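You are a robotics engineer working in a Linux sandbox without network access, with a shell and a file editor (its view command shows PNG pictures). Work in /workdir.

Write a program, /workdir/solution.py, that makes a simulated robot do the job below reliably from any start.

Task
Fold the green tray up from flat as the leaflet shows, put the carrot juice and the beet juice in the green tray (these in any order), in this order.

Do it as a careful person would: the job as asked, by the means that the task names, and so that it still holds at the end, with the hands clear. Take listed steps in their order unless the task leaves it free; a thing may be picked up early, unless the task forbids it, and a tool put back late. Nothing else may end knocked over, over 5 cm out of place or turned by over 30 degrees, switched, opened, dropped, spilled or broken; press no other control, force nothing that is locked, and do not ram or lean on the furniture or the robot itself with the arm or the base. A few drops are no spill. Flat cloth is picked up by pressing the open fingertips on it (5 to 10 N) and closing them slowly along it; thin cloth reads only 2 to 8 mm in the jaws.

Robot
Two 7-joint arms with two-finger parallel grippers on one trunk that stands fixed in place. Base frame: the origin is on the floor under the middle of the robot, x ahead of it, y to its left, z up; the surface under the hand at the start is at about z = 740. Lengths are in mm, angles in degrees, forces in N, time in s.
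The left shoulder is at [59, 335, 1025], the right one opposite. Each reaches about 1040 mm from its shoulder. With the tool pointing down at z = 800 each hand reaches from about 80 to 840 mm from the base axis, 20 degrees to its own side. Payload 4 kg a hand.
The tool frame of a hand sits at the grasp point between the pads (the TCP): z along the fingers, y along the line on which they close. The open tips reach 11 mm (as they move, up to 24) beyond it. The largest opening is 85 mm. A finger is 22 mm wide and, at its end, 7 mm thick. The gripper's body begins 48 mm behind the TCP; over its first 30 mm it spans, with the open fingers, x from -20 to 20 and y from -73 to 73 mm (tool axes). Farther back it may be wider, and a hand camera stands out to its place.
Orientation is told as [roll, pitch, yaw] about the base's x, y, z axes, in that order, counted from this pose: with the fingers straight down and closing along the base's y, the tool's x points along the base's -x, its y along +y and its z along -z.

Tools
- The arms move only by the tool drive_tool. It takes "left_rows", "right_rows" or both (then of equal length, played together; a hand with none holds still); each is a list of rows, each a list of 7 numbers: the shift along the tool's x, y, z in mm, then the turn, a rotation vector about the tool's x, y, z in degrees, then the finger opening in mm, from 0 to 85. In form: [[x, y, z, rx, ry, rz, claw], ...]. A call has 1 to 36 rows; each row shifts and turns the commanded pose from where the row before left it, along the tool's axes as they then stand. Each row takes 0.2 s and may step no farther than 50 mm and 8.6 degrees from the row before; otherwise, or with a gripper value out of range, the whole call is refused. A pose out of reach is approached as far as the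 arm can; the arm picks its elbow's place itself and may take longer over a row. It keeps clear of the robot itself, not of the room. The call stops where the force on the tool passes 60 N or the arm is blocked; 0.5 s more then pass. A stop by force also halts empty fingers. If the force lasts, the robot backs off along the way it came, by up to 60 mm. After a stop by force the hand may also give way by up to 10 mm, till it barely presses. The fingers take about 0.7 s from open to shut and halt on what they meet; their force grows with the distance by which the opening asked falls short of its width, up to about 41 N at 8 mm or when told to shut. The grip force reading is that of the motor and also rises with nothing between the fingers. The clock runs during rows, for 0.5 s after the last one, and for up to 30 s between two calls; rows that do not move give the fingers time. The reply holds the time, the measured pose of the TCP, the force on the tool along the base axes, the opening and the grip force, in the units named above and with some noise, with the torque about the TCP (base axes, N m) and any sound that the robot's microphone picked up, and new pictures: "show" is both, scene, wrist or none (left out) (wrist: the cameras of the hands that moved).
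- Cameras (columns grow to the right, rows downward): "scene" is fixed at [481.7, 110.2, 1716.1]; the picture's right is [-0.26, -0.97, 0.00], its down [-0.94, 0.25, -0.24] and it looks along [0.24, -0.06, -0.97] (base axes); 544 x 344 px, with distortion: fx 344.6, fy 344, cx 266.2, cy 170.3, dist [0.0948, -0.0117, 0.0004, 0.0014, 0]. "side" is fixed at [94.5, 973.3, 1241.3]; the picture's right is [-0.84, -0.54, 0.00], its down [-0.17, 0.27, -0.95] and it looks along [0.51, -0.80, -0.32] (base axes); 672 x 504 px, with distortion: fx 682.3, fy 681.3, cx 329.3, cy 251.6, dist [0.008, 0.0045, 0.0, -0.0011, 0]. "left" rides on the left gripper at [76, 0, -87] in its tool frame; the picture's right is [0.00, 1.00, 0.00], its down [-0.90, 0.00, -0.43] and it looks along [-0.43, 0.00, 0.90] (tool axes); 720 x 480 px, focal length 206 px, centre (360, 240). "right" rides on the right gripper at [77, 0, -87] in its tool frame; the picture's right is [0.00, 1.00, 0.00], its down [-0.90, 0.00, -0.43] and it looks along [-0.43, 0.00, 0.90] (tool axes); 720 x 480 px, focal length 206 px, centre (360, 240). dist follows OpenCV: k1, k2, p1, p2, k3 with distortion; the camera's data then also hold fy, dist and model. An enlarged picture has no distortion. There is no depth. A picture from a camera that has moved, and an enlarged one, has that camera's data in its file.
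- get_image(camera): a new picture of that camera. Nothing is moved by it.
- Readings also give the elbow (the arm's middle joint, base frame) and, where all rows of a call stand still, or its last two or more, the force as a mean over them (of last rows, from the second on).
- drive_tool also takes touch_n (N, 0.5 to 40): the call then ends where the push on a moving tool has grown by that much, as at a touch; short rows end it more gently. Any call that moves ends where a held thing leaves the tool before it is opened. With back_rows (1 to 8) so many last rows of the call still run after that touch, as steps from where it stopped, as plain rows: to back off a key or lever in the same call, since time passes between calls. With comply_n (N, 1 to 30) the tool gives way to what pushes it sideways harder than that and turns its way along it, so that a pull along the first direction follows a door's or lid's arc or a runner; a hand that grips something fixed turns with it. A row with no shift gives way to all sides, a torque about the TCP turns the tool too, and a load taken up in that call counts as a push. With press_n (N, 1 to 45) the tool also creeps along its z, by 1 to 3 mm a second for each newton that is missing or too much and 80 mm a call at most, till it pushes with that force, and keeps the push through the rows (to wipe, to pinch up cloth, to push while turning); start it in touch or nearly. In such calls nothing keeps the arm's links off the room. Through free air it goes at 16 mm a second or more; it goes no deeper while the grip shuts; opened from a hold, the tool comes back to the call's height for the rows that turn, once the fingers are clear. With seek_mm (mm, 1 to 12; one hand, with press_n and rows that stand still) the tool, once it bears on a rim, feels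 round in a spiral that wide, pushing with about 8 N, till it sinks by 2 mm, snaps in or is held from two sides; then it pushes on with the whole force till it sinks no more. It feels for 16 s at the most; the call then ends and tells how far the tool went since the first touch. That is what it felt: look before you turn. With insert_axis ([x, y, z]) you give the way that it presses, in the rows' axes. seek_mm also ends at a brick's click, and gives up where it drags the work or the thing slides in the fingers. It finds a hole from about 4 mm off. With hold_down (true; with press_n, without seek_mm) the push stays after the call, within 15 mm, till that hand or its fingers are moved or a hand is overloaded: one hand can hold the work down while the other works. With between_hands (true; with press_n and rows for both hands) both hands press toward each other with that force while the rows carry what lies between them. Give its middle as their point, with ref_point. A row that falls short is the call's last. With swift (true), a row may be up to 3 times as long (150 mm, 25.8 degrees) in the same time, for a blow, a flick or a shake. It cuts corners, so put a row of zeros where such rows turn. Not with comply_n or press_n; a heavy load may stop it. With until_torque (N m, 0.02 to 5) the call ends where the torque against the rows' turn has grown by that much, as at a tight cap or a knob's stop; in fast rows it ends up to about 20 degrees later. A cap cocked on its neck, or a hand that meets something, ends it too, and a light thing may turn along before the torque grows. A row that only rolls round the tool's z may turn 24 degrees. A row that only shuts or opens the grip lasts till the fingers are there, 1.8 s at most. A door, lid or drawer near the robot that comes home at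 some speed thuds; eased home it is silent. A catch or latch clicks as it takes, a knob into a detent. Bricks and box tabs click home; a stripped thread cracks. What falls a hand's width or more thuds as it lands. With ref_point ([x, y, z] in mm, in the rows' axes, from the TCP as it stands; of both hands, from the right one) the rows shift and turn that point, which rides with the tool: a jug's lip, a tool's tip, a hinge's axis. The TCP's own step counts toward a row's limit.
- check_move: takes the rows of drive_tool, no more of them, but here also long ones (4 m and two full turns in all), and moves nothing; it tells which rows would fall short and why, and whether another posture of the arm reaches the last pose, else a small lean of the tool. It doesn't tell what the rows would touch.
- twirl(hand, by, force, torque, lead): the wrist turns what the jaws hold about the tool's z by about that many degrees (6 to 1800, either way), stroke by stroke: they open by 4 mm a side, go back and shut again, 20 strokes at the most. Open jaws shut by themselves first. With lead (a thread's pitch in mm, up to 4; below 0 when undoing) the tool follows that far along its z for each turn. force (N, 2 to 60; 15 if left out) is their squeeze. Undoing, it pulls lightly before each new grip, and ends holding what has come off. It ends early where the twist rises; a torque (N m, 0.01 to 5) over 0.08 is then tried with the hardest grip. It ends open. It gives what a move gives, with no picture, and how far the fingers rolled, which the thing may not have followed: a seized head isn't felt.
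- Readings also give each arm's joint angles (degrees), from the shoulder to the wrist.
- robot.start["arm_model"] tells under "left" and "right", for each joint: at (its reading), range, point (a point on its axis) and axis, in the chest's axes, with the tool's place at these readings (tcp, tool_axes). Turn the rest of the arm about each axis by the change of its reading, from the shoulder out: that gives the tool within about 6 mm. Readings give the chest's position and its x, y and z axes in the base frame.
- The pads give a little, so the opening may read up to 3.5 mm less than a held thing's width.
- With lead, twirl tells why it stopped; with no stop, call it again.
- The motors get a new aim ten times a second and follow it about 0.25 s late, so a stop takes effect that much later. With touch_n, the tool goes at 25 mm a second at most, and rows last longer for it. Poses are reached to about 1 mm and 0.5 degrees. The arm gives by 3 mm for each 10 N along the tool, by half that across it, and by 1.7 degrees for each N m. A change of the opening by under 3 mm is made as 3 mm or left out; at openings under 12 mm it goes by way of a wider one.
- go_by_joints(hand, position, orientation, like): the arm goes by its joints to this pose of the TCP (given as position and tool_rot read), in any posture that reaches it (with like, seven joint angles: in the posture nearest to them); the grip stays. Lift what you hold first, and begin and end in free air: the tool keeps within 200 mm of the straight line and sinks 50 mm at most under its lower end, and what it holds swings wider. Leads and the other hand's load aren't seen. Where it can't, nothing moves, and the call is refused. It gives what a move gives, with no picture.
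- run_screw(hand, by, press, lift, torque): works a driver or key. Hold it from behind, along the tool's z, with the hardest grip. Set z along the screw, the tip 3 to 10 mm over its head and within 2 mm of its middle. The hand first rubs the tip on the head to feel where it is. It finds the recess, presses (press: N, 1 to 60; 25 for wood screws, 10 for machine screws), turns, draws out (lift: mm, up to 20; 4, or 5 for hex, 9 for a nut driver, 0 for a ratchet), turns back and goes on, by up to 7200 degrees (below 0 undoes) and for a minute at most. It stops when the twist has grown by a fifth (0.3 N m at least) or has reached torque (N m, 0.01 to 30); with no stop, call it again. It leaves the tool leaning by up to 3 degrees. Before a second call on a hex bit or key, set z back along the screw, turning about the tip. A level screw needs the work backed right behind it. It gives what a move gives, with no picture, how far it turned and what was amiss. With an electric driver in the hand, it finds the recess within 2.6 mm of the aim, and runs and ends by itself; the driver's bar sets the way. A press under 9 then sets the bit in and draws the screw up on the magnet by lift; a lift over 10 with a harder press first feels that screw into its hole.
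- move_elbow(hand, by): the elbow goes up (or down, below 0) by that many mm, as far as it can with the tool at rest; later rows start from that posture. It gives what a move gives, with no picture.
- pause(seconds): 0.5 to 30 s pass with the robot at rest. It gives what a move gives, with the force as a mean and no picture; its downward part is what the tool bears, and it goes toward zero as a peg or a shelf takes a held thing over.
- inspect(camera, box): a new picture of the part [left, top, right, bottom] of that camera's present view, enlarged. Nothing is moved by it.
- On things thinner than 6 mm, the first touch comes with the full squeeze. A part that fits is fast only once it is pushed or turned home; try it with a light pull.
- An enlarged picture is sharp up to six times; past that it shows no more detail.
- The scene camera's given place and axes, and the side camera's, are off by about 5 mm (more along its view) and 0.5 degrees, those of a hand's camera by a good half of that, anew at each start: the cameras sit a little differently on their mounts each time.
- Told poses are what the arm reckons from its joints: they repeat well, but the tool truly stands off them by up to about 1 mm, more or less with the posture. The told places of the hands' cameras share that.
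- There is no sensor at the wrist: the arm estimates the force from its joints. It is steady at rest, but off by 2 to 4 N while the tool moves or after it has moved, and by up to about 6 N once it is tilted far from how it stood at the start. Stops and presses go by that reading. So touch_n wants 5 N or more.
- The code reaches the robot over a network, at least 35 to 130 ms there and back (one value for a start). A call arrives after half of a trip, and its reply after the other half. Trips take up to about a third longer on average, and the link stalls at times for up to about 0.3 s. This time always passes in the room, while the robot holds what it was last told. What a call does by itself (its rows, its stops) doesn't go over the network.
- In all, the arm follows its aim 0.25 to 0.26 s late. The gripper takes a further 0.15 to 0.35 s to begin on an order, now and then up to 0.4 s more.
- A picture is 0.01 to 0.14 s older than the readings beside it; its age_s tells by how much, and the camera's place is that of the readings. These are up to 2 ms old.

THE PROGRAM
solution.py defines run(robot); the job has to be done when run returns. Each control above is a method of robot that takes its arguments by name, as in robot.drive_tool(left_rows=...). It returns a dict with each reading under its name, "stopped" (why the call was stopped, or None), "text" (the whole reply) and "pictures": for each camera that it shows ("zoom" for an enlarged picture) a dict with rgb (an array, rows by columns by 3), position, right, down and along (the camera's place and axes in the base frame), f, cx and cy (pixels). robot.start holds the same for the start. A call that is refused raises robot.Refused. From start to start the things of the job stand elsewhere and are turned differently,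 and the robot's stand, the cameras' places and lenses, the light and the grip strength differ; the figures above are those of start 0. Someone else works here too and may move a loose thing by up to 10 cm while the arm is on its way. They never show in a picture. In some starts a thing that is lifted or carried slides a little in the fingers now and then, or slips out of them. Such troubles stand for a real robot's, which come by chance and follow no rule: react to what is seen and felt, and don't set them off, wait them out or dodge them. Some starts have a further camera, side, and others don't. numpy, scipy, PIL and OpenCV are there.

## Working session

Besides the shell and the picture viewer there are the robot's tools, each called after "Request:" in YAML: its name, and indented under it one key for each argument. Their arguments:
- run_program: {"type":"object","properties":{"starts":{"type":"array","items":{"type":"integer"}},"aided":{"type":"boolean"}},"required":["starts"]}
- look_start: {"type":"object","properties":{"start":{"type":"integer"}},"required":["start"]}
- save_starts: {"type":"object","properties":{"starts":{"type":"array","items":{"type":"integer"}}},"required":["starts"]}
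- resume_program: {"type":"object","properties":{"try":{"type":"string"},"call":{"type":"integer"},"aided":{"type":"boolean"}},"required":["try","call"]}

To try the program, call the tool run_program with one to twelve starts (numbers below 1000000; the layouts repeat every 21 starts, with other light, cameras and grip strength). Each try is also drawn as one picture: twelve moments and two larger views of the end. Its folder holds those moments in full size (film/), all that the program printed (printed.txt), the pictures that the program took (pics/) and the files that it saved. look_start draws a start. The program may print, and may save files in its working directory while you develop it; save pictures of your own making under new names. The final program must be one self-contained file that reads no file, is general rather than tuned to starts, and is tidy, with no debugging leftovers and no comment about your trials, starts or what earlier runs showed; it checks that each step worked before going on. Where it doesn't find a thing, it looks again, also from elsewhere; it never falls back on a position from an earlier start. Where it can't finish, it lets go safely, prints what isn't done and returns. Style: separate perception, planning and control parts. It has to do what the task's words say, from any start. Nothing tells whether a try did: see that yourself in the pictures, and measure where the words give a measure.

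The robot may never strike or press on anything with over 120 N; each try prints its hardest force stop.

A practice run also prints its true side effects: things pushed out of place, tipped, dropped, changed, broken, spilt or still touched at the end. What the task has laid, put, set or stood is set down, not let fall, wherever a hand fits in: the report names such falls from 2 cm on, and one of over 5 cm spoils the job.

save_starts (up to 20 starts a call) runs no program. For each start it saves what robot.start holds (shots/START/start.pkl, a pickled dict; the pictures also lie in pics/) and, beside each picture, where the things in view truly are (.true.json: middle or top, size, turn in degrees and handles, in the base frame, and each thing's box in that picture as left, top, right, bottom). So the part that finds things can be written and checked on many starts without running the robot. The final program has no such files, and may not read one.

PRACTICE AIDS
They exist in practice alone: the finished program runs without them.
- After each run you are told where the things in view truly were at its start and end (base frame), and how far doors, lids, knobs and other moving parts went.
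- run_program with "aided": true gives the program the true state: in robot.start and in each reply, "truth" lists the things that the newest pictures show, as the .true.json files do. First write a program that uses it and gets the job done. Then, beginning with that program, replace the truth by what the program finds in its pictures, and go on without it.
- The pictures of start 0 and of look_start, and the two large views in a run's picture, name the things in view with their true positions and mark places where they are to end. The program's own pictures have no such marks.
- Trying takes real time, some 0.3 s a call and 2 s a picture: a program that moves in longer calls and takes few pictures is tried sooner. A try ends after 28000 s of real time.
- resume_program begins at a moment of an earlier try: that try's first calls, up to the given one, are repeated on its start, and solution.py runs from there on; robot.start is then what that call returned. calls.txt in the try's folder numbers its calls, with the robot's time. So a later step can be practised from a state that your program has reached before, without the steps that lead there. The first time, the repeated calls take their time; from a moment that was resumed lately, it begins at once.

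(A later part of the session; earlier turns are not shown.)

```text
truly, at the end (base frame, mm): green tray middle [550.0, -45.0, 741.0], turned -28.0 degrees; carrot juice middle [507.0, -24.0, 808.0], turned -93.0 degrees; green tray inside top [552.0, -41.0, 742.0], turned -28.0 degrees; beet juice middle [592.0, -68.0, 808.0], turned -91.0 degrees; green tray front wall middle [523.0, -94.0, 767.0], turned to 89.4 degrees (shut 90.0, open 0.0); green tray right front ear middle [613.0, -115.0, 766.0], turned to 89.5 degrees (shut 90.0, open 0.0); green tray left front ear middle [457.0, -30.0, 766.0], turned to 89.5 degrees (shut 90.0, open 0.0); green tray right wall top middle [628.0, -87.0, 793.0], turned to 88.7 degrees (shut 90.0, open 0.0); green tray left wall top middle [472.0, -2.0, 793.0], turned to 88.5 degrees (shut 90.0, open 0.0); green tray left back ear middle [487.0, 26.0, 766.0], turned to 89.5 degrees (shut 90.0, open 0.0); green tray right inner wall middle [625.0, -86.0, 767.0], turned to 90.5 degrees (shut 90.0, open 0.0); green tray right outer wall middle [630.0, -88.0, 767.0], turned to 89.5 degrees (shut 90.0, open 0.0); green tray left inner wall middle [474.0, -4.0, 768.0], turned to 90.7 degrees (shut 90.0, open 0.0); green tray left outer wall middle [470.0, -1.0, 767.0], turned to 89.5 degrees (shut 90.0, open 0.0); green tray right back ear middle [643.0, -59.0, 766.0], turned to 89.5 degrees (shut 90.0, open 0.0); green tray back wall middle [577.0, 5.0, 767.0], turned to 89.4 degrees (shut 90.0, open 0.0)
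truly, parts that move: green tray front wall turns from 90 (shut) to 0 (open) degrees: -0 at the start, -0 to 165.3 on the way, 89.4 at the end; green tray right front ear turns from 90 (shut) to 0 (open) degrees: -0 at the start, -77.9 to 172 on the way, 89.5 at the end; green tray left front ear turns from 90 (shut) to 0 (open) degrees: -0 at the start, -77.9 to 163.1 on the way, 89.5 at the end; green tray right outer wall turns from 90 (shut) to 0 (open) degrees: 0 at the start, 0 to 90.5 on the way, 89.5 at the end; green tray right wall top turns from 90 (shut) to 0 (open) degrees: -0 at the start, -0 to 104.3 on the way, 88.7 at the end; green tray right inner wall turns from 90 (shut) to 0 (open) degrees: -0 at the start, -0 to 105.8 on the way, 90.5 at the end; green tray left outer wall turns from 90 (shut) to 0 (open) degrees: 0 at the start, 0 to 90.5 on the way, 89.5 at the end; green tray left wall top turns from 90 (shut) to 0 (open) degrees: -0 at the start, -0 to 104.3 on the way, 88.5 at the end
The tray is folded and holds both juices.

start 70017: the program ran to its end; ended at 692 s after 374 calls; force stops 0; side effects: none; picture: runs/070_start70017/film.png
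truly, at the start (base frame, mm): green tray middle [623.0, 99.0, 741.0], turned 95.0 degrees; carrot juice middle [794.0, 194.0, 806.0], turned -31.0 degrees; green tray inside top [619.0, 99.0, 742.0], turned 95.0 degrees; beet juice middle [860.0, 27.0, 806.0], turned 107.0 degrees; green tray right back ear middle [533.0, 205.0, 741.0], turned to -0.0 degrees (shut 90.0, open 0.0); green tray right inner wall middle [608.0, 272.0, 741.0], turned to -0.0 degrees (shut 90.0, open 0.0); green tray right wall top middle [611.0, 244.0, 741.0], turned to -0.0 degrees (shut 90.0, open 0.0); green tray left back ear middle [552.0, -20.0, 741.0], turned to 0.0 degrees (shut 90.0, open 0.0); green tray right outer wall middle [613.0, 216.0, 741.0], turned to 0.0 degrees (shut 90.0, open 0.0); green tray left inner wall middle [637.0, -73.0, 741.0], turned to -0.0 degrees (shut 90.0, open 0.0); green tray left wall top middle [635.0, -46.0, 741.0], turned to -0.0 degrees (shut 90.0, open 0.0); green tray left outer wall middle [633.0, -17.0, 741.0], turned to 0.0 degrees (shut 90.0, open 0.0); green tray back wall middle [541.0, 92.0, 741.0], turned to -0.0 degrees (shut 90.0, open 0.0); juicing bowl middle [640.0, -229.0, 776.0], turned 0.0 degrees; green tray right front ear middle [694.0, 218.0, 741.0], turned to -0.0 degrees (shut 90.0, open 0.0); wiper cage middle [575.0, -363.0, 765.0], turned -90.0 degrees
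truly, at the end (base frame, mm): green tray middle [552.0, 123.0, 741.0], turned 89.0 degrees; carrot juice middle [555.0, 169.0, 808.0], turned -32.0 degrees; green tray inside top [548.0, 123.0, 742.0], turned 89.0 degrees; beet juice middle [553.0, 76.0, 808.0], turned 107.0 degrees; green tray right wall top middle [554.0, 211.0, 793.0], turned to 88.9 degrees (shut 90.0, open 0.0); green tray right back ear middle [522.0, 212.0, 766.0], turned to 89.5 degrees (shut 90.0, open 0.0); wiper cage middle [575.0, -363.0, 765.0], turned -90.0 degrees; green tray right outer wall middle [554.0, 214.0, 767.0], turned to 89.5 degrees (shut 90.0, open 0.0); green tray right inner wall middle [554.0, 208.0, 767.0], turned to 90.3 degrees (shut 90.0, open 0.0); green tray right front ear middle [586.0, 210.0, 766.0], turned to 89.5 degrees (shut 90.0, open 0.0); green tray back wall middle [496.0, 124.0, 767.0], turned to 89.4 degrees (shut 90.0, open 0.0); juicing bowl middle [640.0, -229.0, 776.0], turned 0.0 degrees; green tray front wall middle [608.0, 121.0, 767.0], turned to 89.4 degrees (shut 90.0, open 0.0); cone strainer middle [706.0, -362.0, 768.0], turned -90.0 degrees; green tray left wall top middle [550.0, 34.0, 793.0], turned to 88.9 degrees (shut 90.0, open 0.0); green tray left back ear middle [518.0, 35.0, 766.0], turned to 89.5 degrees (shut 90.0, open 0.0)
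truly, parts that move: green tray right back ear turns from 90 (shut) to 0 (open) degrees: -0 at the start, -76.2 to 159.5 on the way, 89.5 at the end; green tray right inner wall turns from 90 (shut) to 0 (open) degrees: -0 at the start, -0 to 100.5 on the way, 90.3 at the end; green tray right wall top turns from 90 (shut) to 0 (open) degrees: -0 at the start, -0 to 104.1 on the way, 88.9 at the end; green tray left back ear turns from 90 (shut) to 0 (open) degrees: 0 at the start, -76.2 to 165.8 on the way, 89.5 at the end; green tray right outer wall turns from 90 (shut) to 0 (open) degrees: 0 at the start, 0 to 90.5 on the way, 89.5 at the end; green tray left inner wall turns from 90 (shut) to 0 (open) degrees: -0 at the start, -0 to 103.5 on the way, 90.3 at the end; green tray left wall top turns from 90 (shut) to 0 (open) degrees: -0 at the start, -0 to 103.7 on the way, 88.9 at the end; green tray left outer wall turns from 90 (shut) to 0 (open) degrees: 0 at the start, 0 to 90.4 on the way, 89.5 at the end
The tray is folded and holds both juices.

start 70018: the program ran to its end; ended at 734 s after 392 calls; force stops 0; side effects: none; picture: runs/070_start70018/film.png
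truly, at the start (base frame, mm): green tray middle [451.0, -17.0, 741.0], turned -35.0 degrees; carrot juice middle [553.0, 92.0, 806.0], turned -153.0 degrees; green tray inside top [454.0, -14.0, 742.0], turned -35.0 degrees; beet juice middle [662.0, -4.0, 806.0], turned -166.0 degrees; green tray right front ear middle [497.0, -148.0, 741.0], turned to -0.0 degrees (shut 90.0, open 0.0); green tray right wall top middle [570.0, -101.0, 741.0], turned to -0.0 degrees (shut 90.0, open 0.0); green tray right inner wall middle [593.0, -117.0, 741.0], turned to -0.0 degrees (shut 90.0, open 0.0); green tray right outer wall middle [547.0, -85.0, 741.0], turned to 0.0 degrees (shut 90.0, open 0.0); green tray front wall middle [404.0, -84.0, 741.0], turned to -0.0 degrees (shut 90.0, open 0.0); green tray left back ear middle [406.0, 113.0, 741.0], turned to 0.0 degrees (shut 90.0, open 0.0); green tray right back ear middle [590.0, -17.0, 741.0], turned to 0.0 degrees (shut 90.0, open 0.0); green tray back wall middle [499.0, 50.0, 741.0], turned to -0.0 degrees (shut 90.0, open 0.0); juicing bowl middle [721.0, -311.0, 776.0], turned 45.0 degrees; card tray leaflet middle [786.0, 167.0, 873.0], turned -51.0 degrees; green tray left outer wall middle [356.0, 50.0, 741.0], turned to 0.0 degrees (shut 90.0, open 0.0); green tray left wall top middle [333.0, 66.0, 741.0], turned to -0.0 degrees (shut 90.0, open 0.0)
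truly, at the end (base frame, mm): green tray middle [368.0, -128.0, 741.0], turned -80.0 degrees; carrot juice middle [365.0, -83.0, 808.0], turned -176.0 degrees; green tray inside top [372.0, -127.0, 742.0], turned -80.0 degrees; beet juice middle [365.0, -183.0, 793.0], turned 173.0 degrees; green tray right wall top middle [384.0, -215.0, 793.0], turned to 88.5 degrees (shut 90.0, open 0.0); green tray right outer wall middle [384.0, -217.0, 767.0], turned to 89.5 degrees (shut 90.0, open 0.0); green tray right inner wall middle [383.0, -212.0, 768.0], turned to 90.7 degrees (shut 90.0, open 0.0); green tray right back ear middle [415.0, -209.0, 766.0], turned to 89.5 degrees (shut 90.0, open 0.0); green tray right front ear middle [352.0, -221.0, 766.0], turned to 89.5 degrees (shut 90.0, open 0.0); green tray back wall middle [424.0, -118.0, 767.0], turned to 88.7 degrees (shut 90.0, open 0.0); green tray front wall middle [312.0, -138.0, 767.0], turned to 87.4 degrees (shut 90.0, open 0.0); green tray left wall top middle [352.0, -40.0, 793.0], turned to 88.5 degrees (shut 90.0, open 0.0); green tray left inner wall middle [353.0, -43.0, 768.0], turned to 90.7 degrees (shut 90.0, open 0.0); green tray left back ear middle [384.0, -35.0, 766.0], turned to 89.5 degrees (shut 90.0, open 0.0); green tray left outer wall middle [352.0, -38.0, 767.0], turned to 89.5 degrees (shut 90.0, open 0.0); green tray left front ear middle [320.0, -46.0, 766.0], turned to 89.5 degrees (shut 90.0, open 0.0)
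truly, parts that move: green tray right front ear turns from 90 (shut) to 0 (open) degrees: -0 at the start, -75.9 to 168.1 on the way, 89.5 at the end; green tray right wall top turns from 90 (shut) to 0 (open) degrees: -0 at the start, -0 to 104.5 on the way, 88.5 at the end; green tray right inner wall turns from 90 (shut) to 0 (open) degrees: -0 at the start, -0 to 105.1 on the way, 90.7 at the end; green tray right outer wall turns from 90 (shut) to 0 (open) degrees: 0 at the start, 0 to 90.5 on the way, 89.5 at the end; green tray front wall turns from 90 (shut) to 0 (open) degrees: -0 at the start, -0 to 164.8 on the way, 87.4 at the end; green tray left back ear turns from 90 (shut) to 0 (open) degrees: 0 at the start, -76.4 to 159.5 on the way, 89.5 at the end; green tray right back ear turns from 90 (shut) to 0 (open) degrees: 0 at the start, -76.4 to 167.3 on the way, 89.5 at the end; green tray back wall turns from 90 (shut) to 0 (open) degrees: -0 at the start, -0 to 165 on the way, 88.7 at the end
Could not put the juice in the tray yet: it slipped out of the fingers.
Stopped: the beet juice cannot be reached.
Not done: put the beet juice in the tray.

start 70019: the program ran to its end; ended at 734 s after 404 calls; force stops 0; side effects: none; picture: runs/070_start70019/film.png
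truly, at the start (base frame, mm): green tray middle [636.0, 166.0, 741.0], turned -122.0 degrees; carrot juice middle [855.0, 172.0, 806.0], turned 116.0 degrees; green tray inside top [640.0, 164.0, 742.0], turned -122.0 degrees; beet juice middle [808.0, 44.0, 806.0], turned -64.0 degrees; green tray front wall middle [567.0, 209.0, 741.0], turned to -0.0 degrees (shut 90.0, open 0.0); green tray left front ear middle [628.0, 304.0, 741.0], turned to -0.0 degrees (shut 90.0, open 0.0); green tray left outer wall middle [698.0, 265.0, 741.0], turned to 0.0 degrees (shut 90.0, open 0.0); green tray right front ear middle [509.0, 112.0, 741.0], turned to -0.0 degrees (shut 90.0, open 0.0); green tray left wall top middle [713.0, 289.0, 741.0], turned to -0.0 degrees (shut 90.0, open 0.0); green tray left inner wall middle [728.0, 313.0, 741.0], turned to -0.0 degrees (shut 90.0, open 0.0); green tray right outer wall middle [575.0, 66.0, 741.0], turned to 0.0 degrees (shut 90.0, open 0.0); green tray back wall middle [706.0, 122.0, 741.0], turned to -0.0 degrees (shut 90.0, open 0.0); green tray left back ear middle [764.0, 219.0, 741.0], turned to 0.0 degrees (shut 90.0, open 0.0); green tray right wall top middle [560.0, 42.0, 741.0], turned to -0.0 degrees (shut 90.0, open 0.0); green tray right inner wall middle [545.0, 19.0, 741.0], turned to -0.0 degrees (shut 90.0, open 0.0); juicing bowl middle [640.0, -229.0, 776.0], turned 0.0 degrees
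truly, at the end (base frame, mm): green tray middle [566.0, 77.0, 741.0], turned -106.0 degrees; carrot juice middle [555.0, 31.0, 808.0], turned 116.0 degrees; green tray inside top [570.0, 76.0, 742.0], turned -106.0 degrees; beet juice middle [579.0, 122.0, 808.0], turned -63.0 degrees; wiper cage middle [575.0, -363.0, 765.0], turned -90.0 degrees; green tray left wall top middle [591.0, 162.0, 793.0], turned to 89.4 degrees (shut 90.0, open 0.0); green tray left front ear middle [560.0, 171.0, 766.0], turned to 89.5 degrees (shut 90.0, open 0.0); green tray left outer wall middle [591.0, 164.0, 767.0], turned to 89.5 degrees (shut 90.0, open 0.0); green tray left inner wall middle [590.0, 159.0, 767.0], turned to 89.8 degrees (shut 90.0, open 0.0); green tray front wall middle [512.0, 92.0, 767.0], turned to 89.4 degrees (shut 90.0, open 0.0); juicing bowl middle [640.0, -229.0, 776.0], turned 0.0 degrees; green tray left back ear middle [621.0, 153.0, 766.0], turned to 89.5 degrees (shut 90.0, open 0.0); cone strainer middle [706.0, -362.0, 768.0], turned -90.0 degrees; motor base middle [615.0, -602.0, 822.0], turned -90.0 degrees; green tray right wall top middle [542.0, -9.0, 793.0], turned to 88.4 degrees (shut 90.0, open 0.0); green tray back wall middle [620.0, 61.0, 767.0], turned to 89.4 degrees (shut 90.0, open 0.0)
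truly, parts that move: green tray front wall turns from 90 (shut) to 0 (open) degrees: -0 at the start, -0 to 164.6 on the way, 89.4 at the end; green tray left front ear turns from 90 (shut) to 0 (open) degrees: -0 at the start, -75.7 to 159 on the way, 89.5 at the end; green tray left outer wall turns from 90 (shut) to 0 (open) degrees: 0 at the start, 0 to 90.5 on the way, 89.5 at the end; green tray right front ear turns from 90 (shut) to 0 (open) degrees: -0 at the start, -75.7 to 172 on the way, 89.5 at the end; green tray left wall top turns from 90 (shut) to 0 (open) degrees: -0 at the start, -0 to 102.5 on the way, 89.4 at the end; green tray left inner wall turns from 90 (shut) to 0 (open) degrees: -0 at the start, -0 to 104.9 on the way, 89.8 at the end; green tray right outer wall turns from 90 (shut) to 0 (open) degrees: 0 at the start, 0 to 90.5 on the way, 89.5 at the end; green tray back wall turns from 90 (shut) to 0 (open) degrees: -0 at the start, -0 to 164 on the way, 89.4 at the end
The tray is folded and holds both juices.

start 70020: the program ran to its end; ended at 675 s after 369 calls; force stops 0; side effects: none; picture: runs/070_start70020/film.png
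truly, at the start (base frame, mm): green tray middle [649.0, 159.0, 741.0], turned -111.0 degrees; carrot juice middle [865.0, 149.0, 806.0], turned -55.0 degrees; green tray inside top [652.0, 157.0, 742.0], turned -111.0 degrees; beet juice middle [875.0, 15.0, 806.0], turned 28.0 degrees; green tray front wall middle [572.0, 188.0, 741.0], turned to -0.0 degrees (shut 90.0, open 0.0); green tray left front ear middle [613.0, 293.0, 741.0], turned to -0.0 degrees (shut 90.0, open 0.0); green tray right front ear middle [534.0, 82.0, 741.0], turned to -0.0 degrees (shut 90.0, open 0.0); green tray right inner wall middle [588.0, -3.0, 741.0], turned to -0.0 degrees (shut 90.0, open 0.0); green tray left outer wall middle [690.0, 268.0, 741.0], turned to 0.0 degrees (shut 90.0, open 0.0); green tray left wall top middle [700.0, 295.0, 741.0], turned to -0.0 degrees (shut 90.0, open 0.0); green tray right wall top middle [597.0, 23.0, 741.0], turned to -0.0 degrees (shut 90.0, open 0.0); green tray left inner wall middle [710.0, 321.0, 741.0], turned to -0.0 degrees (shut 90.0, open 0.0); green tray right outer wall middle [607.0, 49.0, 741.0], turned to 0.0 degrees (shut 90.0, open 0.0); juicing bowl middle [640.0, -229.0, 776.0], turned 0.0 degrees; green tray back wall middle [726.0, 130.0, 741.0], turned to -0.0 degrees (shut 90.0, open 0.0); green tray right back ear middle [684.0, 25.0, 741.0], turned to 0.0 degrees (shut 90.0, open 0.0)
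truly, at the end (base frame, mm): green tray middle [547.0, 130.0, 741.0], turned -85.0 degrees; carrot juice middle [541.0, 176.0, 808.0], turned -55.0 degrees; green tray inside top [551.0, 130.0, 742.0], turned -85.0 degrees; beet juice middle [552.0, 85.0, 808.0], turned 33.0 degrees; green tray left wall top middle [540.0, 219.0, 793.0], turned to 89.8 degrees (shut 90.0, open 0.0); green tray left front ear middle [508.0, 216.0, 766.0], turned to 89.5 degrees (shut 90.0, open 0.0); green tray left outer wall middle [540.0, 221.0, 767.0], turned to 89.5 degrees (shut 90.0, open 0.0); wiper cage middle [575.0, -363.0, 765.0], turned -90.0 degrees; green tray left inner wall middle [540.0, 216.0, 767.0], turned to 89.4 degrees (shut 90.0, open 0.0); green tray left back ear middle [572.0, 221.0, 766.0], turned to 89.5 degrees (shut 90.0, open 0.0); green tray front wall middle [491.0, 125.0, 767.0], turned to 89.4 degrees (shut 90.0, open 0.0); juicing bowl middle [640.0, -229.0, 776.0], turned 0.0 degrees; green tray back wall middle [603.0, 135.0, 767.0], turned to 89.4 degrees (shut 90.0, open 0.0); cone strainer middle [706.0, -362.0, 768.0], turned -90.0 degrees; green tray right wall top middle [555.0, 42.0, 793.0], turned to 89.1 degrees (shut 90.0, open 0.0); green tray right front ear middle [523.0, 39.0, 766.0], turned to 89.5 degrees (shut 90.0, open 0.0)
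truly, parts that move: green tray front wall turns from 90 (shut) to 0 (open) degrees: -0 at the start, -0.1 to 164.7 on the way, 89.4 at the end; green tray left front ear turns from 90 (shut) to 0 (open) degrees: -0 at the start, -76.3 to 164.4 on the way, 89.5 at the end; green tray right front ear turns from 90 (shut) to 0 (open) degrees: -0 at the start, -76.3 to 163.6 on the way, 89.5 at the end; green tray right inner wall turns from 90 (shut) to 0 (open) degrees: -0 at the start, -0 to 107 on the way, 90.1 at the end; green tray left outer wall turns from 90 (shut) to 0 (open) degrees: 0 at the start, 0 to 90.5 on the way, 89.5 at the end; green tray left wall top turns from 90 (shut) to 0 (open) degrees: -0 at the start, -0 to 104 on the way, 89.8 at the end; green tray right wall top turns from 90 (shut) to 0 (open) degrees: -0 at the start, -0 to 104.4 on the way, 89.1 at the end; green tray left inner wall turns from 90 (shut) to 0 (open) degrees: -0 at the start, -0.1 to 104.4 on the way, 89.4 at the end
The tray is folded and holds both juices.

start 70024: the program ran to its end; ended at 877 s after 456 calls; force stops 0; side effects: none; picture: runs/070_start70024/film.png
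truly, at the start (base frame, mm): green tray middle [659.0, -50.0, 741.0], turned -62.0 degrees; carrot juice middle [886.0, 129.0, 806.0], turned -114.0 degrees; green tray inside top [662.0, -48.0, 742.0], turned -62.0 degrees; beet juice middle [891.0, -93.0, 806.0], turned -107.0 degrees; green tray left inner wall middle [577.0, 103.0, 741.0], turned to -0.0 degrees (shut 90.0, open 0.0); green tray left wall top middle [590.0, 78.0, 741.0], turned to -0.0 degrees (shut 90.0, open 0.0); green tray right front ear middle [642.0, -187.0, 741.0], turned to -0.0 degrees (shut 90.0, open 0.0); green tray front wall middle [587.0, -89.0, 741.0], turned to -0.0 degrees (shut 90.0, open 0.0); green tray left outer wall middle [603.0, 53.0, 741.0], turned to 0.0 degrees (shut 90.0, open 0.0); green tray left front ear middle [535.0, 11.0, 741.0], turned to -0.0 degrees (shut 90.0, open 0.0); green tray left back ear middle [676.0, 88.0, 741.0], turned to 0.0 degrees (shut 90.0, open 0.0); juicing bowl middle [690.0, -329.0, 776.0], turned 0.0 degrees; green tray right outer wall middle [714.0, -153.0, 741.0], turned to 0.0 degrees (shut 90.0, open 0.0); green tray right wall top middle [728.0, -178.0, 741.0], turned to -0.0 degrees (shut 90.0, open 0.0); green tray right inner wall middle [741.0, -202.0, 741.0], turned to -0.0 degrees (shut 90.0, open 0.0); wiper cage middle [625.0, -463.0, 765.0], turned -90.0 degrees
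truly, at the end (base frame, mm): green tray middle [604.0, 78.0, 741.0], turned -95.0 degrees; carrot juice middle [600.0, 30.0, 808.0], turned -115.0 degrees; green tray inside top [608.0, 78.0, 742.0], turned -95.0 degrees; beet juice middle [595.0, 127.0, 808.0], turned -107.0 degrees; green tray left wall top middle [612.0, 166.0, 793.0], turned to 88.8 degrees (shut 90.0, open 0.0); green tray left front ear middle [580.0, 169.0, 766.0], turned to 89.5 degrees (shut 90.0, open 0.0); wiper cage middle [625.0, -463.0, 765.0], turned -90.0 degrees; green tray left outer wall middle [612.0, 169.0, 767.0], turned to 89.5 degrees (shut 90.0, open 0.0); green tray left inner wall middle [611.0, 163.0, 767.0], turned to 90.4 degrees (shut 90.0, open 0.0); green tray front wall middle [548.0, 83.0, 767.0], turned to 89.4 degrees (shut 90.0, open 0.0); green tray left back ear middle [643.0, 163.0, 766.0], turned to 89.5 degrees (shut 90.0, open 0.0); juicing bowl middle [690.0, -329.0, 776.0], turned 0.0 degrees; green tray right wall top middle [596.0, -11.0, 793.0], turned to 88.9 degrees (shut 90.0, open 0.0); green tray right front ear middle [565.0, -8.0, 766.0], turned to 89.5 degrees (shut 90.0, open 0.0); green tray back wall middle [660.0, 73.0, 767.0], turned to 89.4 degrees (shut 90.0, open 0.0); green tray right outer wall middle [596.0, -13.0, 767.0], turned to 89.5 degrees (shut 90.0, open 0.0)
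truly, parts that move: green tray left inner wall turns from 90 (shut) to 0 (open) degrees: -0 at the start, -0.8 to 106.4 on the way, 90.4 at the end; green tray left wall top turns from 90 (shut) to 0 (open) degrees: -0 at the start, -1.1 to 102 on the way, 88.8 at the end; green tray right front ear turns from 90 (shut) to 0 (open) degrees: -0 at the start, -75.6 to 172 on the way, 89.5 at the end; green tray front wall turns from 90 (shut) to 0 (open) degrees: -0 at the start, -0 to 164.5 on the way, 89.4 at the end; green tray left outer wall turns from 90 (shut) to 0 (open) degrees: 0 at the start, 0 to 90.5 on the way, 89.5 at the end; green tray left front ear turns from 90 (shut) to 0 (open) degrees: -0 at the start, -75.6 to 160.2 on the way, 89.5 at the end; green tray left back ear turns from 90 (shut) to 0 (open) degrees: 0 at the start, -73.9 to 160.4 on the way, 89.5 at the end; green tray right outer wall turns from 90 (shut) to 0 (open) degrees: 0 at the start, 0 to 90.5 on the way, 89.5 at the end
The tray is folded and holds both juices.

start 70029: the program ran to its end; ended at 722 s after 412 calls; force stops 0; side effects: none; picture: runs/070_start70029/film.png
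truly, at the start (base frame, mm): green tray middle [667.0, -54.0, 741.0], turned -99.0 degrees; carrot juice middle [908.0, 96.0, 806.0], turned -71.0 degrees; green tray inside top [671.0, -54.0, 742.0], turned -99.0 degrees; beet juice middle [894.0, -10.0, 806.0], turned 97.0 degrees; green tray right front ear middle [569.0, -152.0, 741.0], turned to -0.0 degrees (shut 90.0, open 0.0); green tray right inner wall middle [639.0, -225.0, 741.0], turned to -0.0 degrees (shut 90.0, open 0.0); green tray right wall top middle [643.0, -197.0, 741.0], turned to -0.0 degrees (shut 90.0, open 0.0); green tray right outer wall middle [648.0, -169.0, 741.0], turned to 0.0 degrees (shut 90.0, open 0.0); green tray front wall middle [586.0, -40.0, 741.0], turned to -0.0 degrees (shut 90.0, open 0.0); juicing bowl middle [690.0, -379.0, 776.0], turned 0.0 degrees; green tray left front ear middle [606.0, 71.0, 741.0], turned to -0.0 degrees (shut 90.0, open 0.0); green tray right back ear middle [728.0, -178.0, 741.0], turned to 0.0 degrees (shut 90.0, open 0.0); green tray left inner wall middle [695.0, 117.0, 741.0], turned to -0.0 degrees (shut 90.0, open 0.0); green tray left wall top middle [691.0, 90.0, 741.0], turned to -0.0 degrees (shut 90.0, open 0.0); wiper cage middle [625.0, -513.0, 765.0], turned -90.0 degrees; green tray left outer wall middle [686.0, 62.0, 741.0], turned to 0.0 degrees (shut 90.0, open 0.0)
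truly, at the end (base frame, mm): green tray middle [613.0, -32.0, 741.0], turned -87.0 degrees; carrot juice middle [601.0, -82.0, 808.0], turned -71.0 degrees; green tray inside top [617.0, -32.0, 742.0], turned -87.0 degrees; beet juice middle [610.0, 17.0, 808.0], turned 97.0 degrees; green tray right wall top middle [617.0, -121.0, 793.0], turned to 88.9 degrees (shut 90.0, open 0.0); green tray right front ear middle [586.0, -122.0, 766.0], turned to 89.5 degrees (shut 90.0, open 0.0); wiper cage middle [625.0, -513.0, 765.0], turned -90.0 degrees; green tray right outer wall middle [618.0, -123.0, 767.0], turned to 89.5 degrees (shut 90.0, open 0.0); green tray right inner wall middle [617.0, -118.0, 767.0], turned to 90.3 degrees (shut 90.0, open 0.0); juicing bowl middle [690.0, -379.0, 776.0], turned 0.0 degrees; green tray left wall top middle [608.0, 57.0, 793.0], turned to 89.2 degrees (shut 90.0, open 0.0); green tray right back ear middle [649.0, -119.0, 766.0], turned to 89.5 degrees (shut 90.0, open 0.0); green tray left front ear middle [576.0, 55.0, 766.0], turned to 89.5 degrees (shut 90.0, open 0.0); green tray front wall middle [556.0, -35.0, 767.0], turned to 89.4 degrees (shut 90.0, open 0.0); green tray left outer wall middle [608.0, 59.0, 767.0], turned to 89.5 degrees (shut 90.0, open 0.0); green tray left inner wall middle [608.0, 54.0, 767.0], turned to 90.0 degrees (shut 90.0, open 0.0)
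truly, parts that move: green tray right front ear turns from 90 (shut) to 0 (open) degrees: -0 at the start, -76.1 to 169.2 on the way, 89.5 at the end; green tray right inner wall turns from 90 (shut) to 0 (open) degrees: -0 at the start, -0 to 107.1 on the way, 90.3 at the end; green tray right wall top turns from 90 (shut) to 0 (open) degrees: -0 at the start, -0 to 104.2 on the way, 88.9 at the end; green tray right outer wall turns from 90 (shut) to 0 (open) degrees: 0 at the start, 0 to 90.5 on the way, 89.5 at the end; green tray front wall turns from 90 (shut) to 0 (open) degrees: -0 at the start, -0 to 164.8 on the way, 89.4 at the end; green tray left front ear turns from 90 (shut) to 0 (open) degrees: -0 at the start, -76.1 to 161.7 on the way, 89.5 at the end; green tray right back ear turns from 90 (shut) to 0 (open) degrees: 0 at the start, -74.2 to 167.1 on the way, 89.5 at the end; green tray left inner wall turns from 90 (shut) to 0 (open) degrees: -0 at the start, -1.5 to 105.1 on the way, 90 at the end
The tray is folded and holds both juices.
```

View /workdir/runs/070_start70018/film.png

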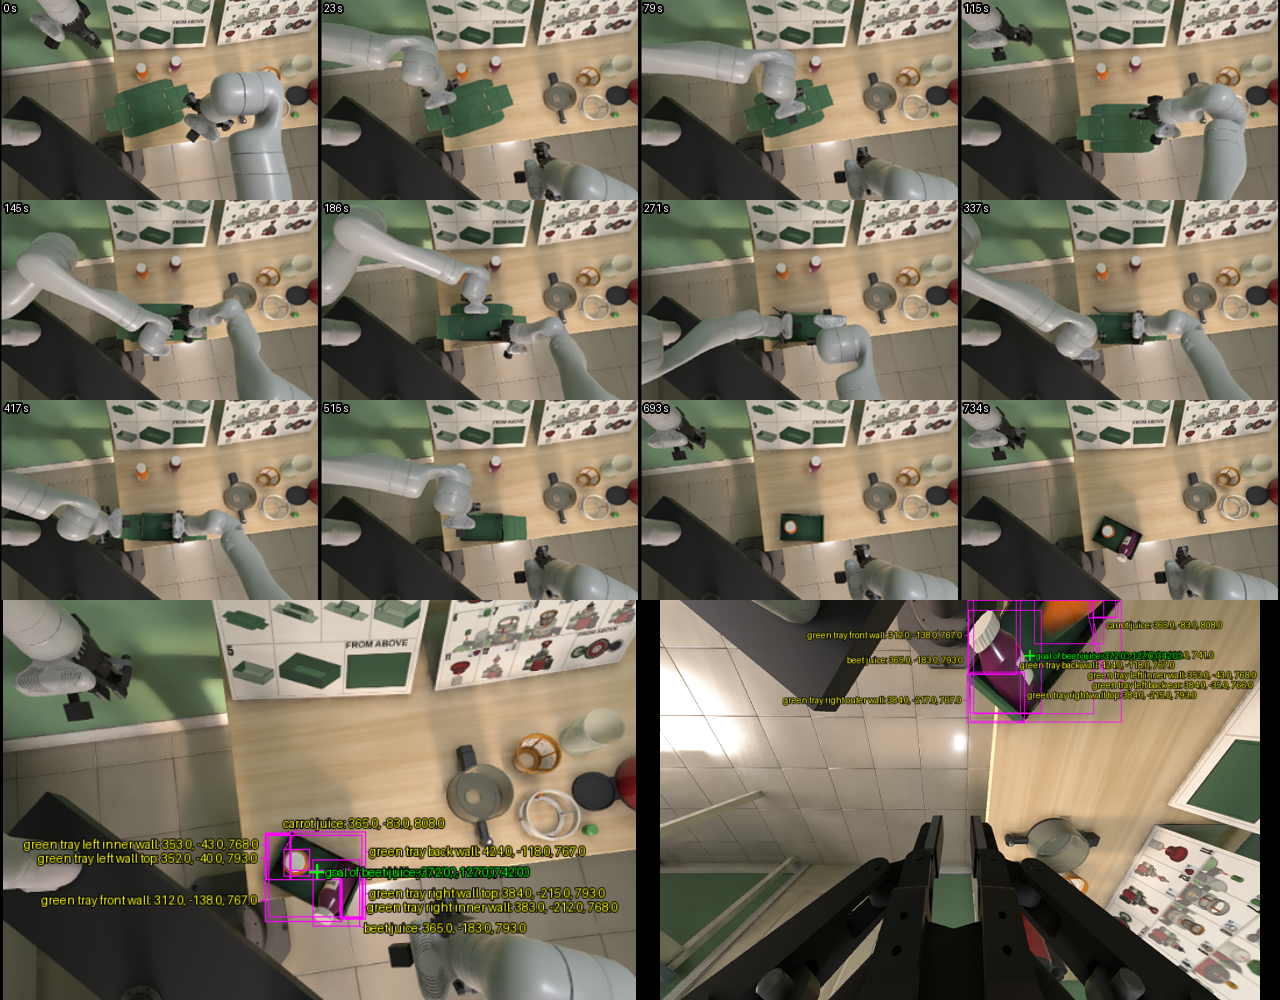

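```bash
cd /workdir && ls runs/070_start70018 runs/070_start70018/film && ls runs/070_start70018/pics | tail -30 && tail -45 runs/070_start70018/calls.txt | cut -c1-260 && cat runs/070_start70018/printed.txt && wc -l src/*.py
```

```text
runs/070_start70018:
calls.txt
film
film.png
pics
printed.txt
solution.py

runs/070_start70018/film:
00_0s.png
01_23s.png
02_79s.png
03_115s.png
04_145s.png
05_186s.png
06_271s.png
07_337s.png
08_417s.png
09_515s.png
10_693s.png
11_734s.png
387_scene.json
387_scene.png
391_zoom.json
391_zoom.png
392_right.json
392_right.png
394_zoom.json
394_zoom.png
395_right.json
395_right.png
401_zoom.json
401_zoom.png
402_left.json
402_left.png
411_scene.json
411_scene.png
415_zoom.json
415_zoom.png
416_right.json
416_right.png
418_zoom.json
418_zoom.png
419_right.json
419_right.png
429_scene.json
429_scene.png
431_left.json
431_left.png
434_right.json
434_right.png
348 668.0 s drive_tool
349 668.1 s inspect
350 668.3 s get_image
351 669.8 s drive_tool
352 669.9 s inspect
353 670.0 s get_image
354 670.9 s drive_tool
355 673.2 s drive_tool
356 674.8 s drive_tool
357 676.8 s drive_tool
358 679.5 s drive_tool
359 679.6 s inspect
360 679.8 s get_image
361 681.2 s drive_tool
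362 685.3 s drive_tool
363 686.7 s drive_tool
364 688.6 s drive_tool
365 690.2 s drive_tool
366 693.2 s go_by_joints
367 694.2 s drive_tool
368 694.3 s get_image
369 699.3 s go_by_joints
370 700.9 s drive_tool
371 702.1 s drive_tool
372 702.2 s inspect
373 702.4 s get_image
374 703.9 s drive_tool
375 704.0 s inspect
376 704.2 s get_image
377 705.1 s drive_tool
378 707.3 s drive_tool
379 709.2 s drive_tool
380 711.1 s drive_tool
381 713.9 s drive_tool
382 716.5 s drive_tool
383 718.1 s drive_tool
384 721.5 s go_by_joints
385 722.5 s drive_tool
386 722.7 s get_image
387 726.3 s drive_tool
388 726.5 s get_image
389 729.1 s drive_tool
390 731.6 s drive_tool
391 731.7 s get_image
392 734.0 s drive_tool
Could not put the juice in the tray yet: it slipped out of the fingers.
Stopped: the beet juice cannot be reached.
Not done: put the beet juice in the tray.
  122 src/00_head.py
  260 src/10_models.py
  133 src/20_view.py
  172 src/21_tray.py
   77 src/22_table.py
   99 src/23_bottle.py
  107 src/24_eyes.py
  276 src/30_steps.py
  149 src/31_room.py
   74 src/32_bottles.py
  136 src/40_arms.py
  340 src/50_job.py
 1945 total
```

```bash
cd /workdir && cat src/50_job.py
```

```text
# ======================================================================== the job

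def watch_pose(hand, axes, opening):
    """In the tray's frame: from here a hand's camera sees its own half of the tray."""
    camera, side = axes[:, 0], 1 if hand == "right" else -1
    return Pose(side * (70 + 50 * abs(camera[0])) * U - 55 * camera + CROSSING * Z, axes, opening)


class Job:
    def __init__(self, robot):
        self.arms = Arms(robot)
        self.eyes = Eyes(robot, self.arms)
        self.steps = folding_steps()
        self.holder = None
        self.settled = False        # whether the tray has been given a place to be folded at
        self.filled = []            # the juices that stood in the tray at the last look

    # ------------------------------------------------------------ looking

    def clear_hands(self):
        for hand in sorted(HANDS, key=lambda hand: hand in self.arms.pressing):
            self.arms.park(hand)
        self.holder = None

    def watch(self, hand, axes, opening=20):
        self.arms.travel(hand, self.eyes.tray.to_base(watch_pose(hand, axes, opening)))

    def look(self, hands, outcomes=()):
        """Updates tray and bottles from the scene camera and the cameras of these hands."""
        heights = {hand: camera_point(self.arms.pose(hand))[2] - self.arms.level for hand in hands}
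        views = [self.eyes.close_up()] + [self.eyes.view(hand) for hand in hands if heights[hand] > 115]
        self.eyes.track_bottles(views)
        if not self.eyes.track_tray(views, outcomes):
            self.look_afresh(outcomes)
            raise Setback("the tray was not where it had been")

    def look_afresh(self, outcomes=()):
        """Looks at the whole table from above, and if need be from the hands; returns the juices that were seen."""
        self.clear_hands()
        views = [self.eyes.view("scene")]
        for hand in (None, *HANDS):
            if hand:
                self.watch(hand, tool_axes(-V))
                views.append(self.eyes.view(hand))
                self.arms.park(hand)
            seen = self.eyes.track_bottles(views)
            found = self.eyes.track_tray(views, outcomes)
            if found and len(seen) == len(JUICES) and all(bottle.upright for bottle in self.eyes.bottles.values()):
                break
        if not found:
            raise GiveUp("the tray cannot be made out any more")
        return seen

    def survey(self):
        """Finds the blank, feels for the table, calibrates the cameras on the blank and maps the table."""
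        eyes = self.eyes
        for attempt in range(6):
            try:
                self.clear_hands()
                if eyes.find_blank([eyes.view(name) for name in (("scene", *HANDS) if attempt % 2 else ("scene",))]):
                    views = self.views_of_blank()
                    if eyes.calibrate(views, 0.8 - 0.07 * attempt):
                        eyes.map_table(views)
                        return
            except Setback as setback:
                print(f"Could not survey the table yet: {setback}.")
        raise GiveUp("the green blank was not found")

    def views_of_blank(self):
        """Two views from each hand, the nearer of which also feels for the table, and one from above."""
        eyes, views = self.eyes, []
        farther, nearer = sorted(HANDS, key=lambda hand: eyes.tray["y"] * MIRROR[hand][1])
        for hand in (farther, nearer):
            for camera in (U * MIRROR[hand][1], -V):
                self.watch(hand, tool_axes(camera), 0)
                views.append(eyes.view(hand))
            if hand == nearer:
                if not eyes.find_blank(views[-1:]):
                    raise Setback("the blank is not where it was")
                self.feel_level(hand)
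            self.arms.park(hand)
        return views + [eyes.close_up()]

    def feel_level(self, hand):
        arms, eyes = self.arms, self.eyes
        floor = eyes.tray.to_base(tips_at(np.zeros(3), tool_axes(-V), 0))
        arms.follow(hand, [within_reach(hand, floor.shifted(height * Z)) for height in (150, 70)])
        if not arms.feel(hand, arms.aim[hand].shifted(-150 * Z), 8):
            raise Setback("the table was not felt")
        arms.level = arms.pose(hand).point[2] - finger_reach(0) - CARD
        eyes.tray = Tray(arms.level, eyes.tray.values)

    # ------------------------------------------------------------ folding

    def site(self):
        return site_of(self.eyes.tray, self.eyes.table, self.eyes.obstacles())

    def take_hold(self, grip):
        """Presses the floor down, after a last look from just above it."""
        arms, eyes = self.arms, self.eyes
        arms.park(other_hand(grip.hand))
        self.holder = None
        pose = eyes.tray.to_base(grip.pose)
        arms.travel(grip.hand, pose, [pose])
        arms.follow(grip.hand, [within_reach(grip.hand, pose.shifted(130 * Z))])
        self.look([grip.hand])
        if pose.gap(eyes.tray.to_base(grip.pose))[0] > 12:
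            raise Setback("the tray has been moved")
        arms.press(grip.hand, eyes.tray.to_base(grip.pose), grip.depth)
        self.holder = grip

    def holds(self, grip):
        if self.holder is None or self.holder.hand != grip.hand or max(self.holder.pose.gap(grip.pose)) > 1:
            return False
        miss = self.arms.pose(grip.hand).point - self.eyes.tray.to_base(grip.pose).point
        return np.hypot(*miss[:2]) < 9 and self.arms.upward_force(grip.hand) > 8

    def slide(self, place, grip):
        self.take_hold(grip)
        tray = self.eyes.tray
        move = (place - tray.place) * [1.17, 1.17, 1.7]     # the fingers slip on the card
        aim = tray.changed(dict(zip(PLACE, tray.place + np.clip(move, [-250, -250, -36], [250, 250, 36]))))
        self.arms.follow(grip.hand, [aim.to_base(grip.pose).shifted(-grip.depth * Z)] * 2, 8, 3)
        self.holder = None
        self.eyes.tray = tray.changed(dict(zip(PLACE, place)))
        self.watch(grip.hand, grip.pose.axes, grip.pose.opening)
        self.look([grip.hand])

    def make_room(self, step, attempt):
        """Slides the tray till the step has the reach and room that it needs; the first slide looks far ahead."""
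        steps = [step] + [later for later in self.steps if later is not step]
        wanted = AMPLE - 2 if attempt == 3 else ENOUGH
        for _ in range(4):
            if self.settled and choose_stance(step, self.site())[1] > wanted:
                break
            slide = choose_slide(steps, self.eyes.tray, self.eyes.table, self.eyes.obstacles())
            if slide:
                self.slide(*slide)
            self.settled = True
            if not slide:
                break
        stance, spare = choose_stance(step, self.site(), attempt)
        if spare < -12:
            raise GiveUp(f"there is no room to {step.name}")
        return stance

    def work(self, step, stance, attempt):
        """One go at a step, with a look before and after it."""
        arms, eyes, hand = self.arms, self.eyes, stance.hand
        strokes = step.strokes(stance, eyes.tray, attempt)
        opening = strokes[0].poses[0].opening
        fresh = not self.holds(stance.holder)
        if fresh:
            self.take_hold(stance.holder)
        arms.travel(hand, eyes.tray.to_base(watch_pose(hand, stance.axes, opening)),
                    [eyes.tray.to_base(pose) for pose in outermost(work_poses(step, stance))])
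        if fresh:
            self.look(HANDS)
            if not self.holds(stance.holder):
                raise Setback("the floor is not held as it should be")
        tray, arms.heard = eyes.tray, ""
        try:
            arms.follow(hand, [within_reach(hand, tray.to_base(strokes[0].poses[0]).at_least(tray.level + 170))])
            for stroke in strokes:
                arms.perform(hand, stroke._replace(poses=[tray.to_base(pose) for pose in stroke.poses]))
            if step.sound not in arms.heard:
                raise Setback(f"no {step.sound} was heard")
            eyes.tray = tray.changed(step.result)
        except Setback:
            arms.set_opening(hand, max(opening, arms.aim[hand].opening))    # let go of what may be pinched
            raise
        finally:
            self.watch(hand, stance.axes, arms.aim[hand].opening)
            self.look(HANDS, step.outcomes)

    def achieve(self, step):
        for attempt in range(step.tries):
            if step.done(self.eyes.tray):
                return
            try:
                for needed in step.needs:
                    self.make_room(step, attempt)
                    self.achieve(needed)
                self.work(step, self.make_room(step, attempt), attempt)
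            except Setback as setback:
                print(f"Could not {step.name} yet: {setback}.")
        if not step.passable(self.eyes.tray):
            raise GiveUp(f"it was not possible to {step.name}")

    def fold(self):
        while self.steps:
            self.achieve(self.steps[0])
            self.steps.pop(0)

    # ------------------------------------------------------------ filling

    def holding_bottle(self, hand):
        return GRIP_OPENING + 2.5 < self.arms.pose(hand).opening < 2 * BOTTLE_RADIUS + 6

    def pick_up(self, juice, grasp):
        """Closes in on a bottle, looking at it twice on the way, and grips it."""
        arms, eyes, hand = self.arms, self.eyes, grasp.hand
        pose = grasp_pose(grasp, eyes.bottles[juice])
        arms.travel(hand, pose.drawn_back(APPROACH), [pose])
        try:
            for back, tolerance in ((APPROACH, 20), (45, 10)):
                arms.follow(hand, [pose.drawn_back(back)] * 2, 25)
                seen = eyes.track_bottles([eyes.close_up(), eyes.view(hand)])
                pose, before = grasp_pose(grasp, eyes.bottles[juice]), pose
                if juice not in seen or max(pose.gap(before)) > tolerance:
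                    raise Setback("it is not where it was")
            arms.follow(hand, [pose.drawn_back(40)], 12)
            if arms.feel(hand, pose, 14):
                raise Setback("something is in the fingers' way")
            arms.set_opening(hand, GRIP_OPENING)
            if not self.holding_bottle(hand):
                raise Setback("the fingers did not shut on its body")
        except Setback:
            arms.set_opening(hand, 85)
            arms.follow(hand, [arms.aim[hand].drawn_back(60)], 20)
            raise

    def carry(self, juice, hand, goal):
        """Takes the held bottle to above a pose; if it has to be tipped on the way, it swings wide and goes higher."""
        arms = self.arms
        lifted, over = carry_route(hand, arms.aim[hand], goal, arms.level, self.eyes.obstacles(but=juice))
        arms.follow(hand, [arms.aim[hand].at_least(arms.level + GRIP_HEIGHT + 20), lifted], 15, laden=True)
        if angle_between(lifted.axes[2], over.axes[2]) > 30:
            high = arms.level + CROSSING + 70
            arms.follow(hand, [within_reach(hand, lifted.at_least(high))], 25, laden=True)
            arms.travel(hand, over.at_least(high), [over, goal])
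        arms.follow(hand, [over], 25, 6, laden=True)
        arms.confirm(hand, over)
        if not self.holding_bottle(hand):
            raise Setback("it slipped out of the fingers")

    def bring_over_tray(self, juice, grasp):
        """Carries the bottle over a free spot, following the tray if that is moved; returns the pose for the spot."""
        arms, eyes, hand = self.arms, self.eyes, grasp.hand
        for _ in range(3):
            tray = eyes.tray
            rating, turned, spot = choose_set_down(grasp, arms.aim[hand], tray, eyes.obstacles(but=juice))
            if rating < HOPELESS:
                break
            goal = grasp_pose(turned, spot, GRIP_OPENING)
            self.carry(juice, hand, goal)
            eyes.bottles[juice] = Bottle(arms.aim[hand].point - GRIP_HEIGHT * Z, Z)
            views = [eyes.close_up(), eyes.view(other_hand(hand))]
            eyes.track_bottles(views, but=juice)
            eyes.track_tray(views)
            if np.abs(eyes.tray.place - tray.place).max() < 12:
                return goal._replace(point=eyes.tray.origin + eyes.tray.axes @ tray.local(goal.point))
        raise Setback("there is no good spot for it")

    def set_down(self, hand, pose):
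        """Lowers the bottle till it bears on something, and lets go if that is at the right height."""
        arms = self.arms
        arms.follow(hand, [pose.at_least(arms.aim[hand].point[2])], 25, 6, laden=True)
        height = np.inf
        for force in (6, 8, 10):    # a touch high up counts only if it is felt there again
            touched = arms.feel(hand, pose.shifted(-8 * Z), force)
            height, before = arms.pose(hand).point[2] - pose.point[2], height
            if not touched or height < 5 or before - height < 3:
                break
        if not self.holding_bottle(hand):
            raise Setback("it slipped out of the fingers")
        if height > 35:
            raise Setback("something is in the way under it")
        arms.set_opening(hand, RELEASE_OPENING)
        arms.follow(hand, [arms.aim[hand].drawn_back(APPROACH)], 20)

    def move_bottle(self, juice, grasp):
        """Stands a bottle in the tray, or else puts it back where it was."""
        arms, hand = self.arms, grasp.hand
        self.pick_up(juice, grasp)
        start, bottle = arms.aim[hand], self.eyes.bottles[juice]
        try:
            goal = self.bring_over_tray(juice, grasp)
            self.set_down(hand, goal)
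            bottle = Bottle(goal.point - GRIP_HEIGHT * Z, Z)
        except Setback:
            if self.holding_bottle(hand):
                self.put_back(juice, hand, start)
            else:
                arms.set_opening(hand, RELEASE_OPENING)
            raise
        finally:
            self.eyes.bottles[juice] = bottle

    def put_back(self, juice, hand, pose):
        try:
            self.carry(juice, hand, pose)
            self.set_down(hand, pose)
        except Setback as setback:
            if self.holding_bottle(hand):
                raise GiveUp(f"the {juice} juice cannot be set down") from setback

    def fill(self):
        """Goes on till both bottles have been set down in the tray and are seen standing there."""
        eyes, tried, stood = self.eyes, [], set()
        for _ in range(10):
            try:
                self.filled = []
                seen = self.look_afresh()
                self.filled = [juice for juice in seen if eyes.tray.holds(eyes.bottles[juice])]
                stood -= set(seen) - set(self.filled)
                choices = [(*choose_grasp(eyes.bottles[juice], eyes.tray, eyes.obstacles(but=juice), tried), juice)
                           for juice in seen if juice not in stood]
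                if not choices:
                    return
                rating, grasp, juice = max(choices, key=lambda choice: choice[0])
                if rating < HOPELESS:
                    raise GiveUp(f"the {juice} juice cannot be reached")
                tried.append(grasp)
                self.move_bottle(juice, grasp)
                stood.add(juice)
                tried.clear()
            except Setback as setback:
                print(f"Could not put the juice in the tray yet: {setback}.")

    def unfinished(self):
        return [step.name for step in self.steps] + [f"put the {juice} juice in the tray"
                                                     for juice in JUICES if juice not in self.filled]


def run(robot):
    job = Job(robot)
    try:
        job.survey()
        job.fold()
        job.fill()
    except (GiveUp, robot.Refused) as trouble:
        print(f"Stopped: {trouble}.")
    try:
        job.clear_hands()
    except (Setback, robot.Refused) as trouble:
        print(f"The hands are not clear: {trouble}.")
    unfinished = job.unfinished()
    print("Not done: " + "; ".join(unfinished) + "." if unfinished else "The tray is folded and holds both juices.")
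```

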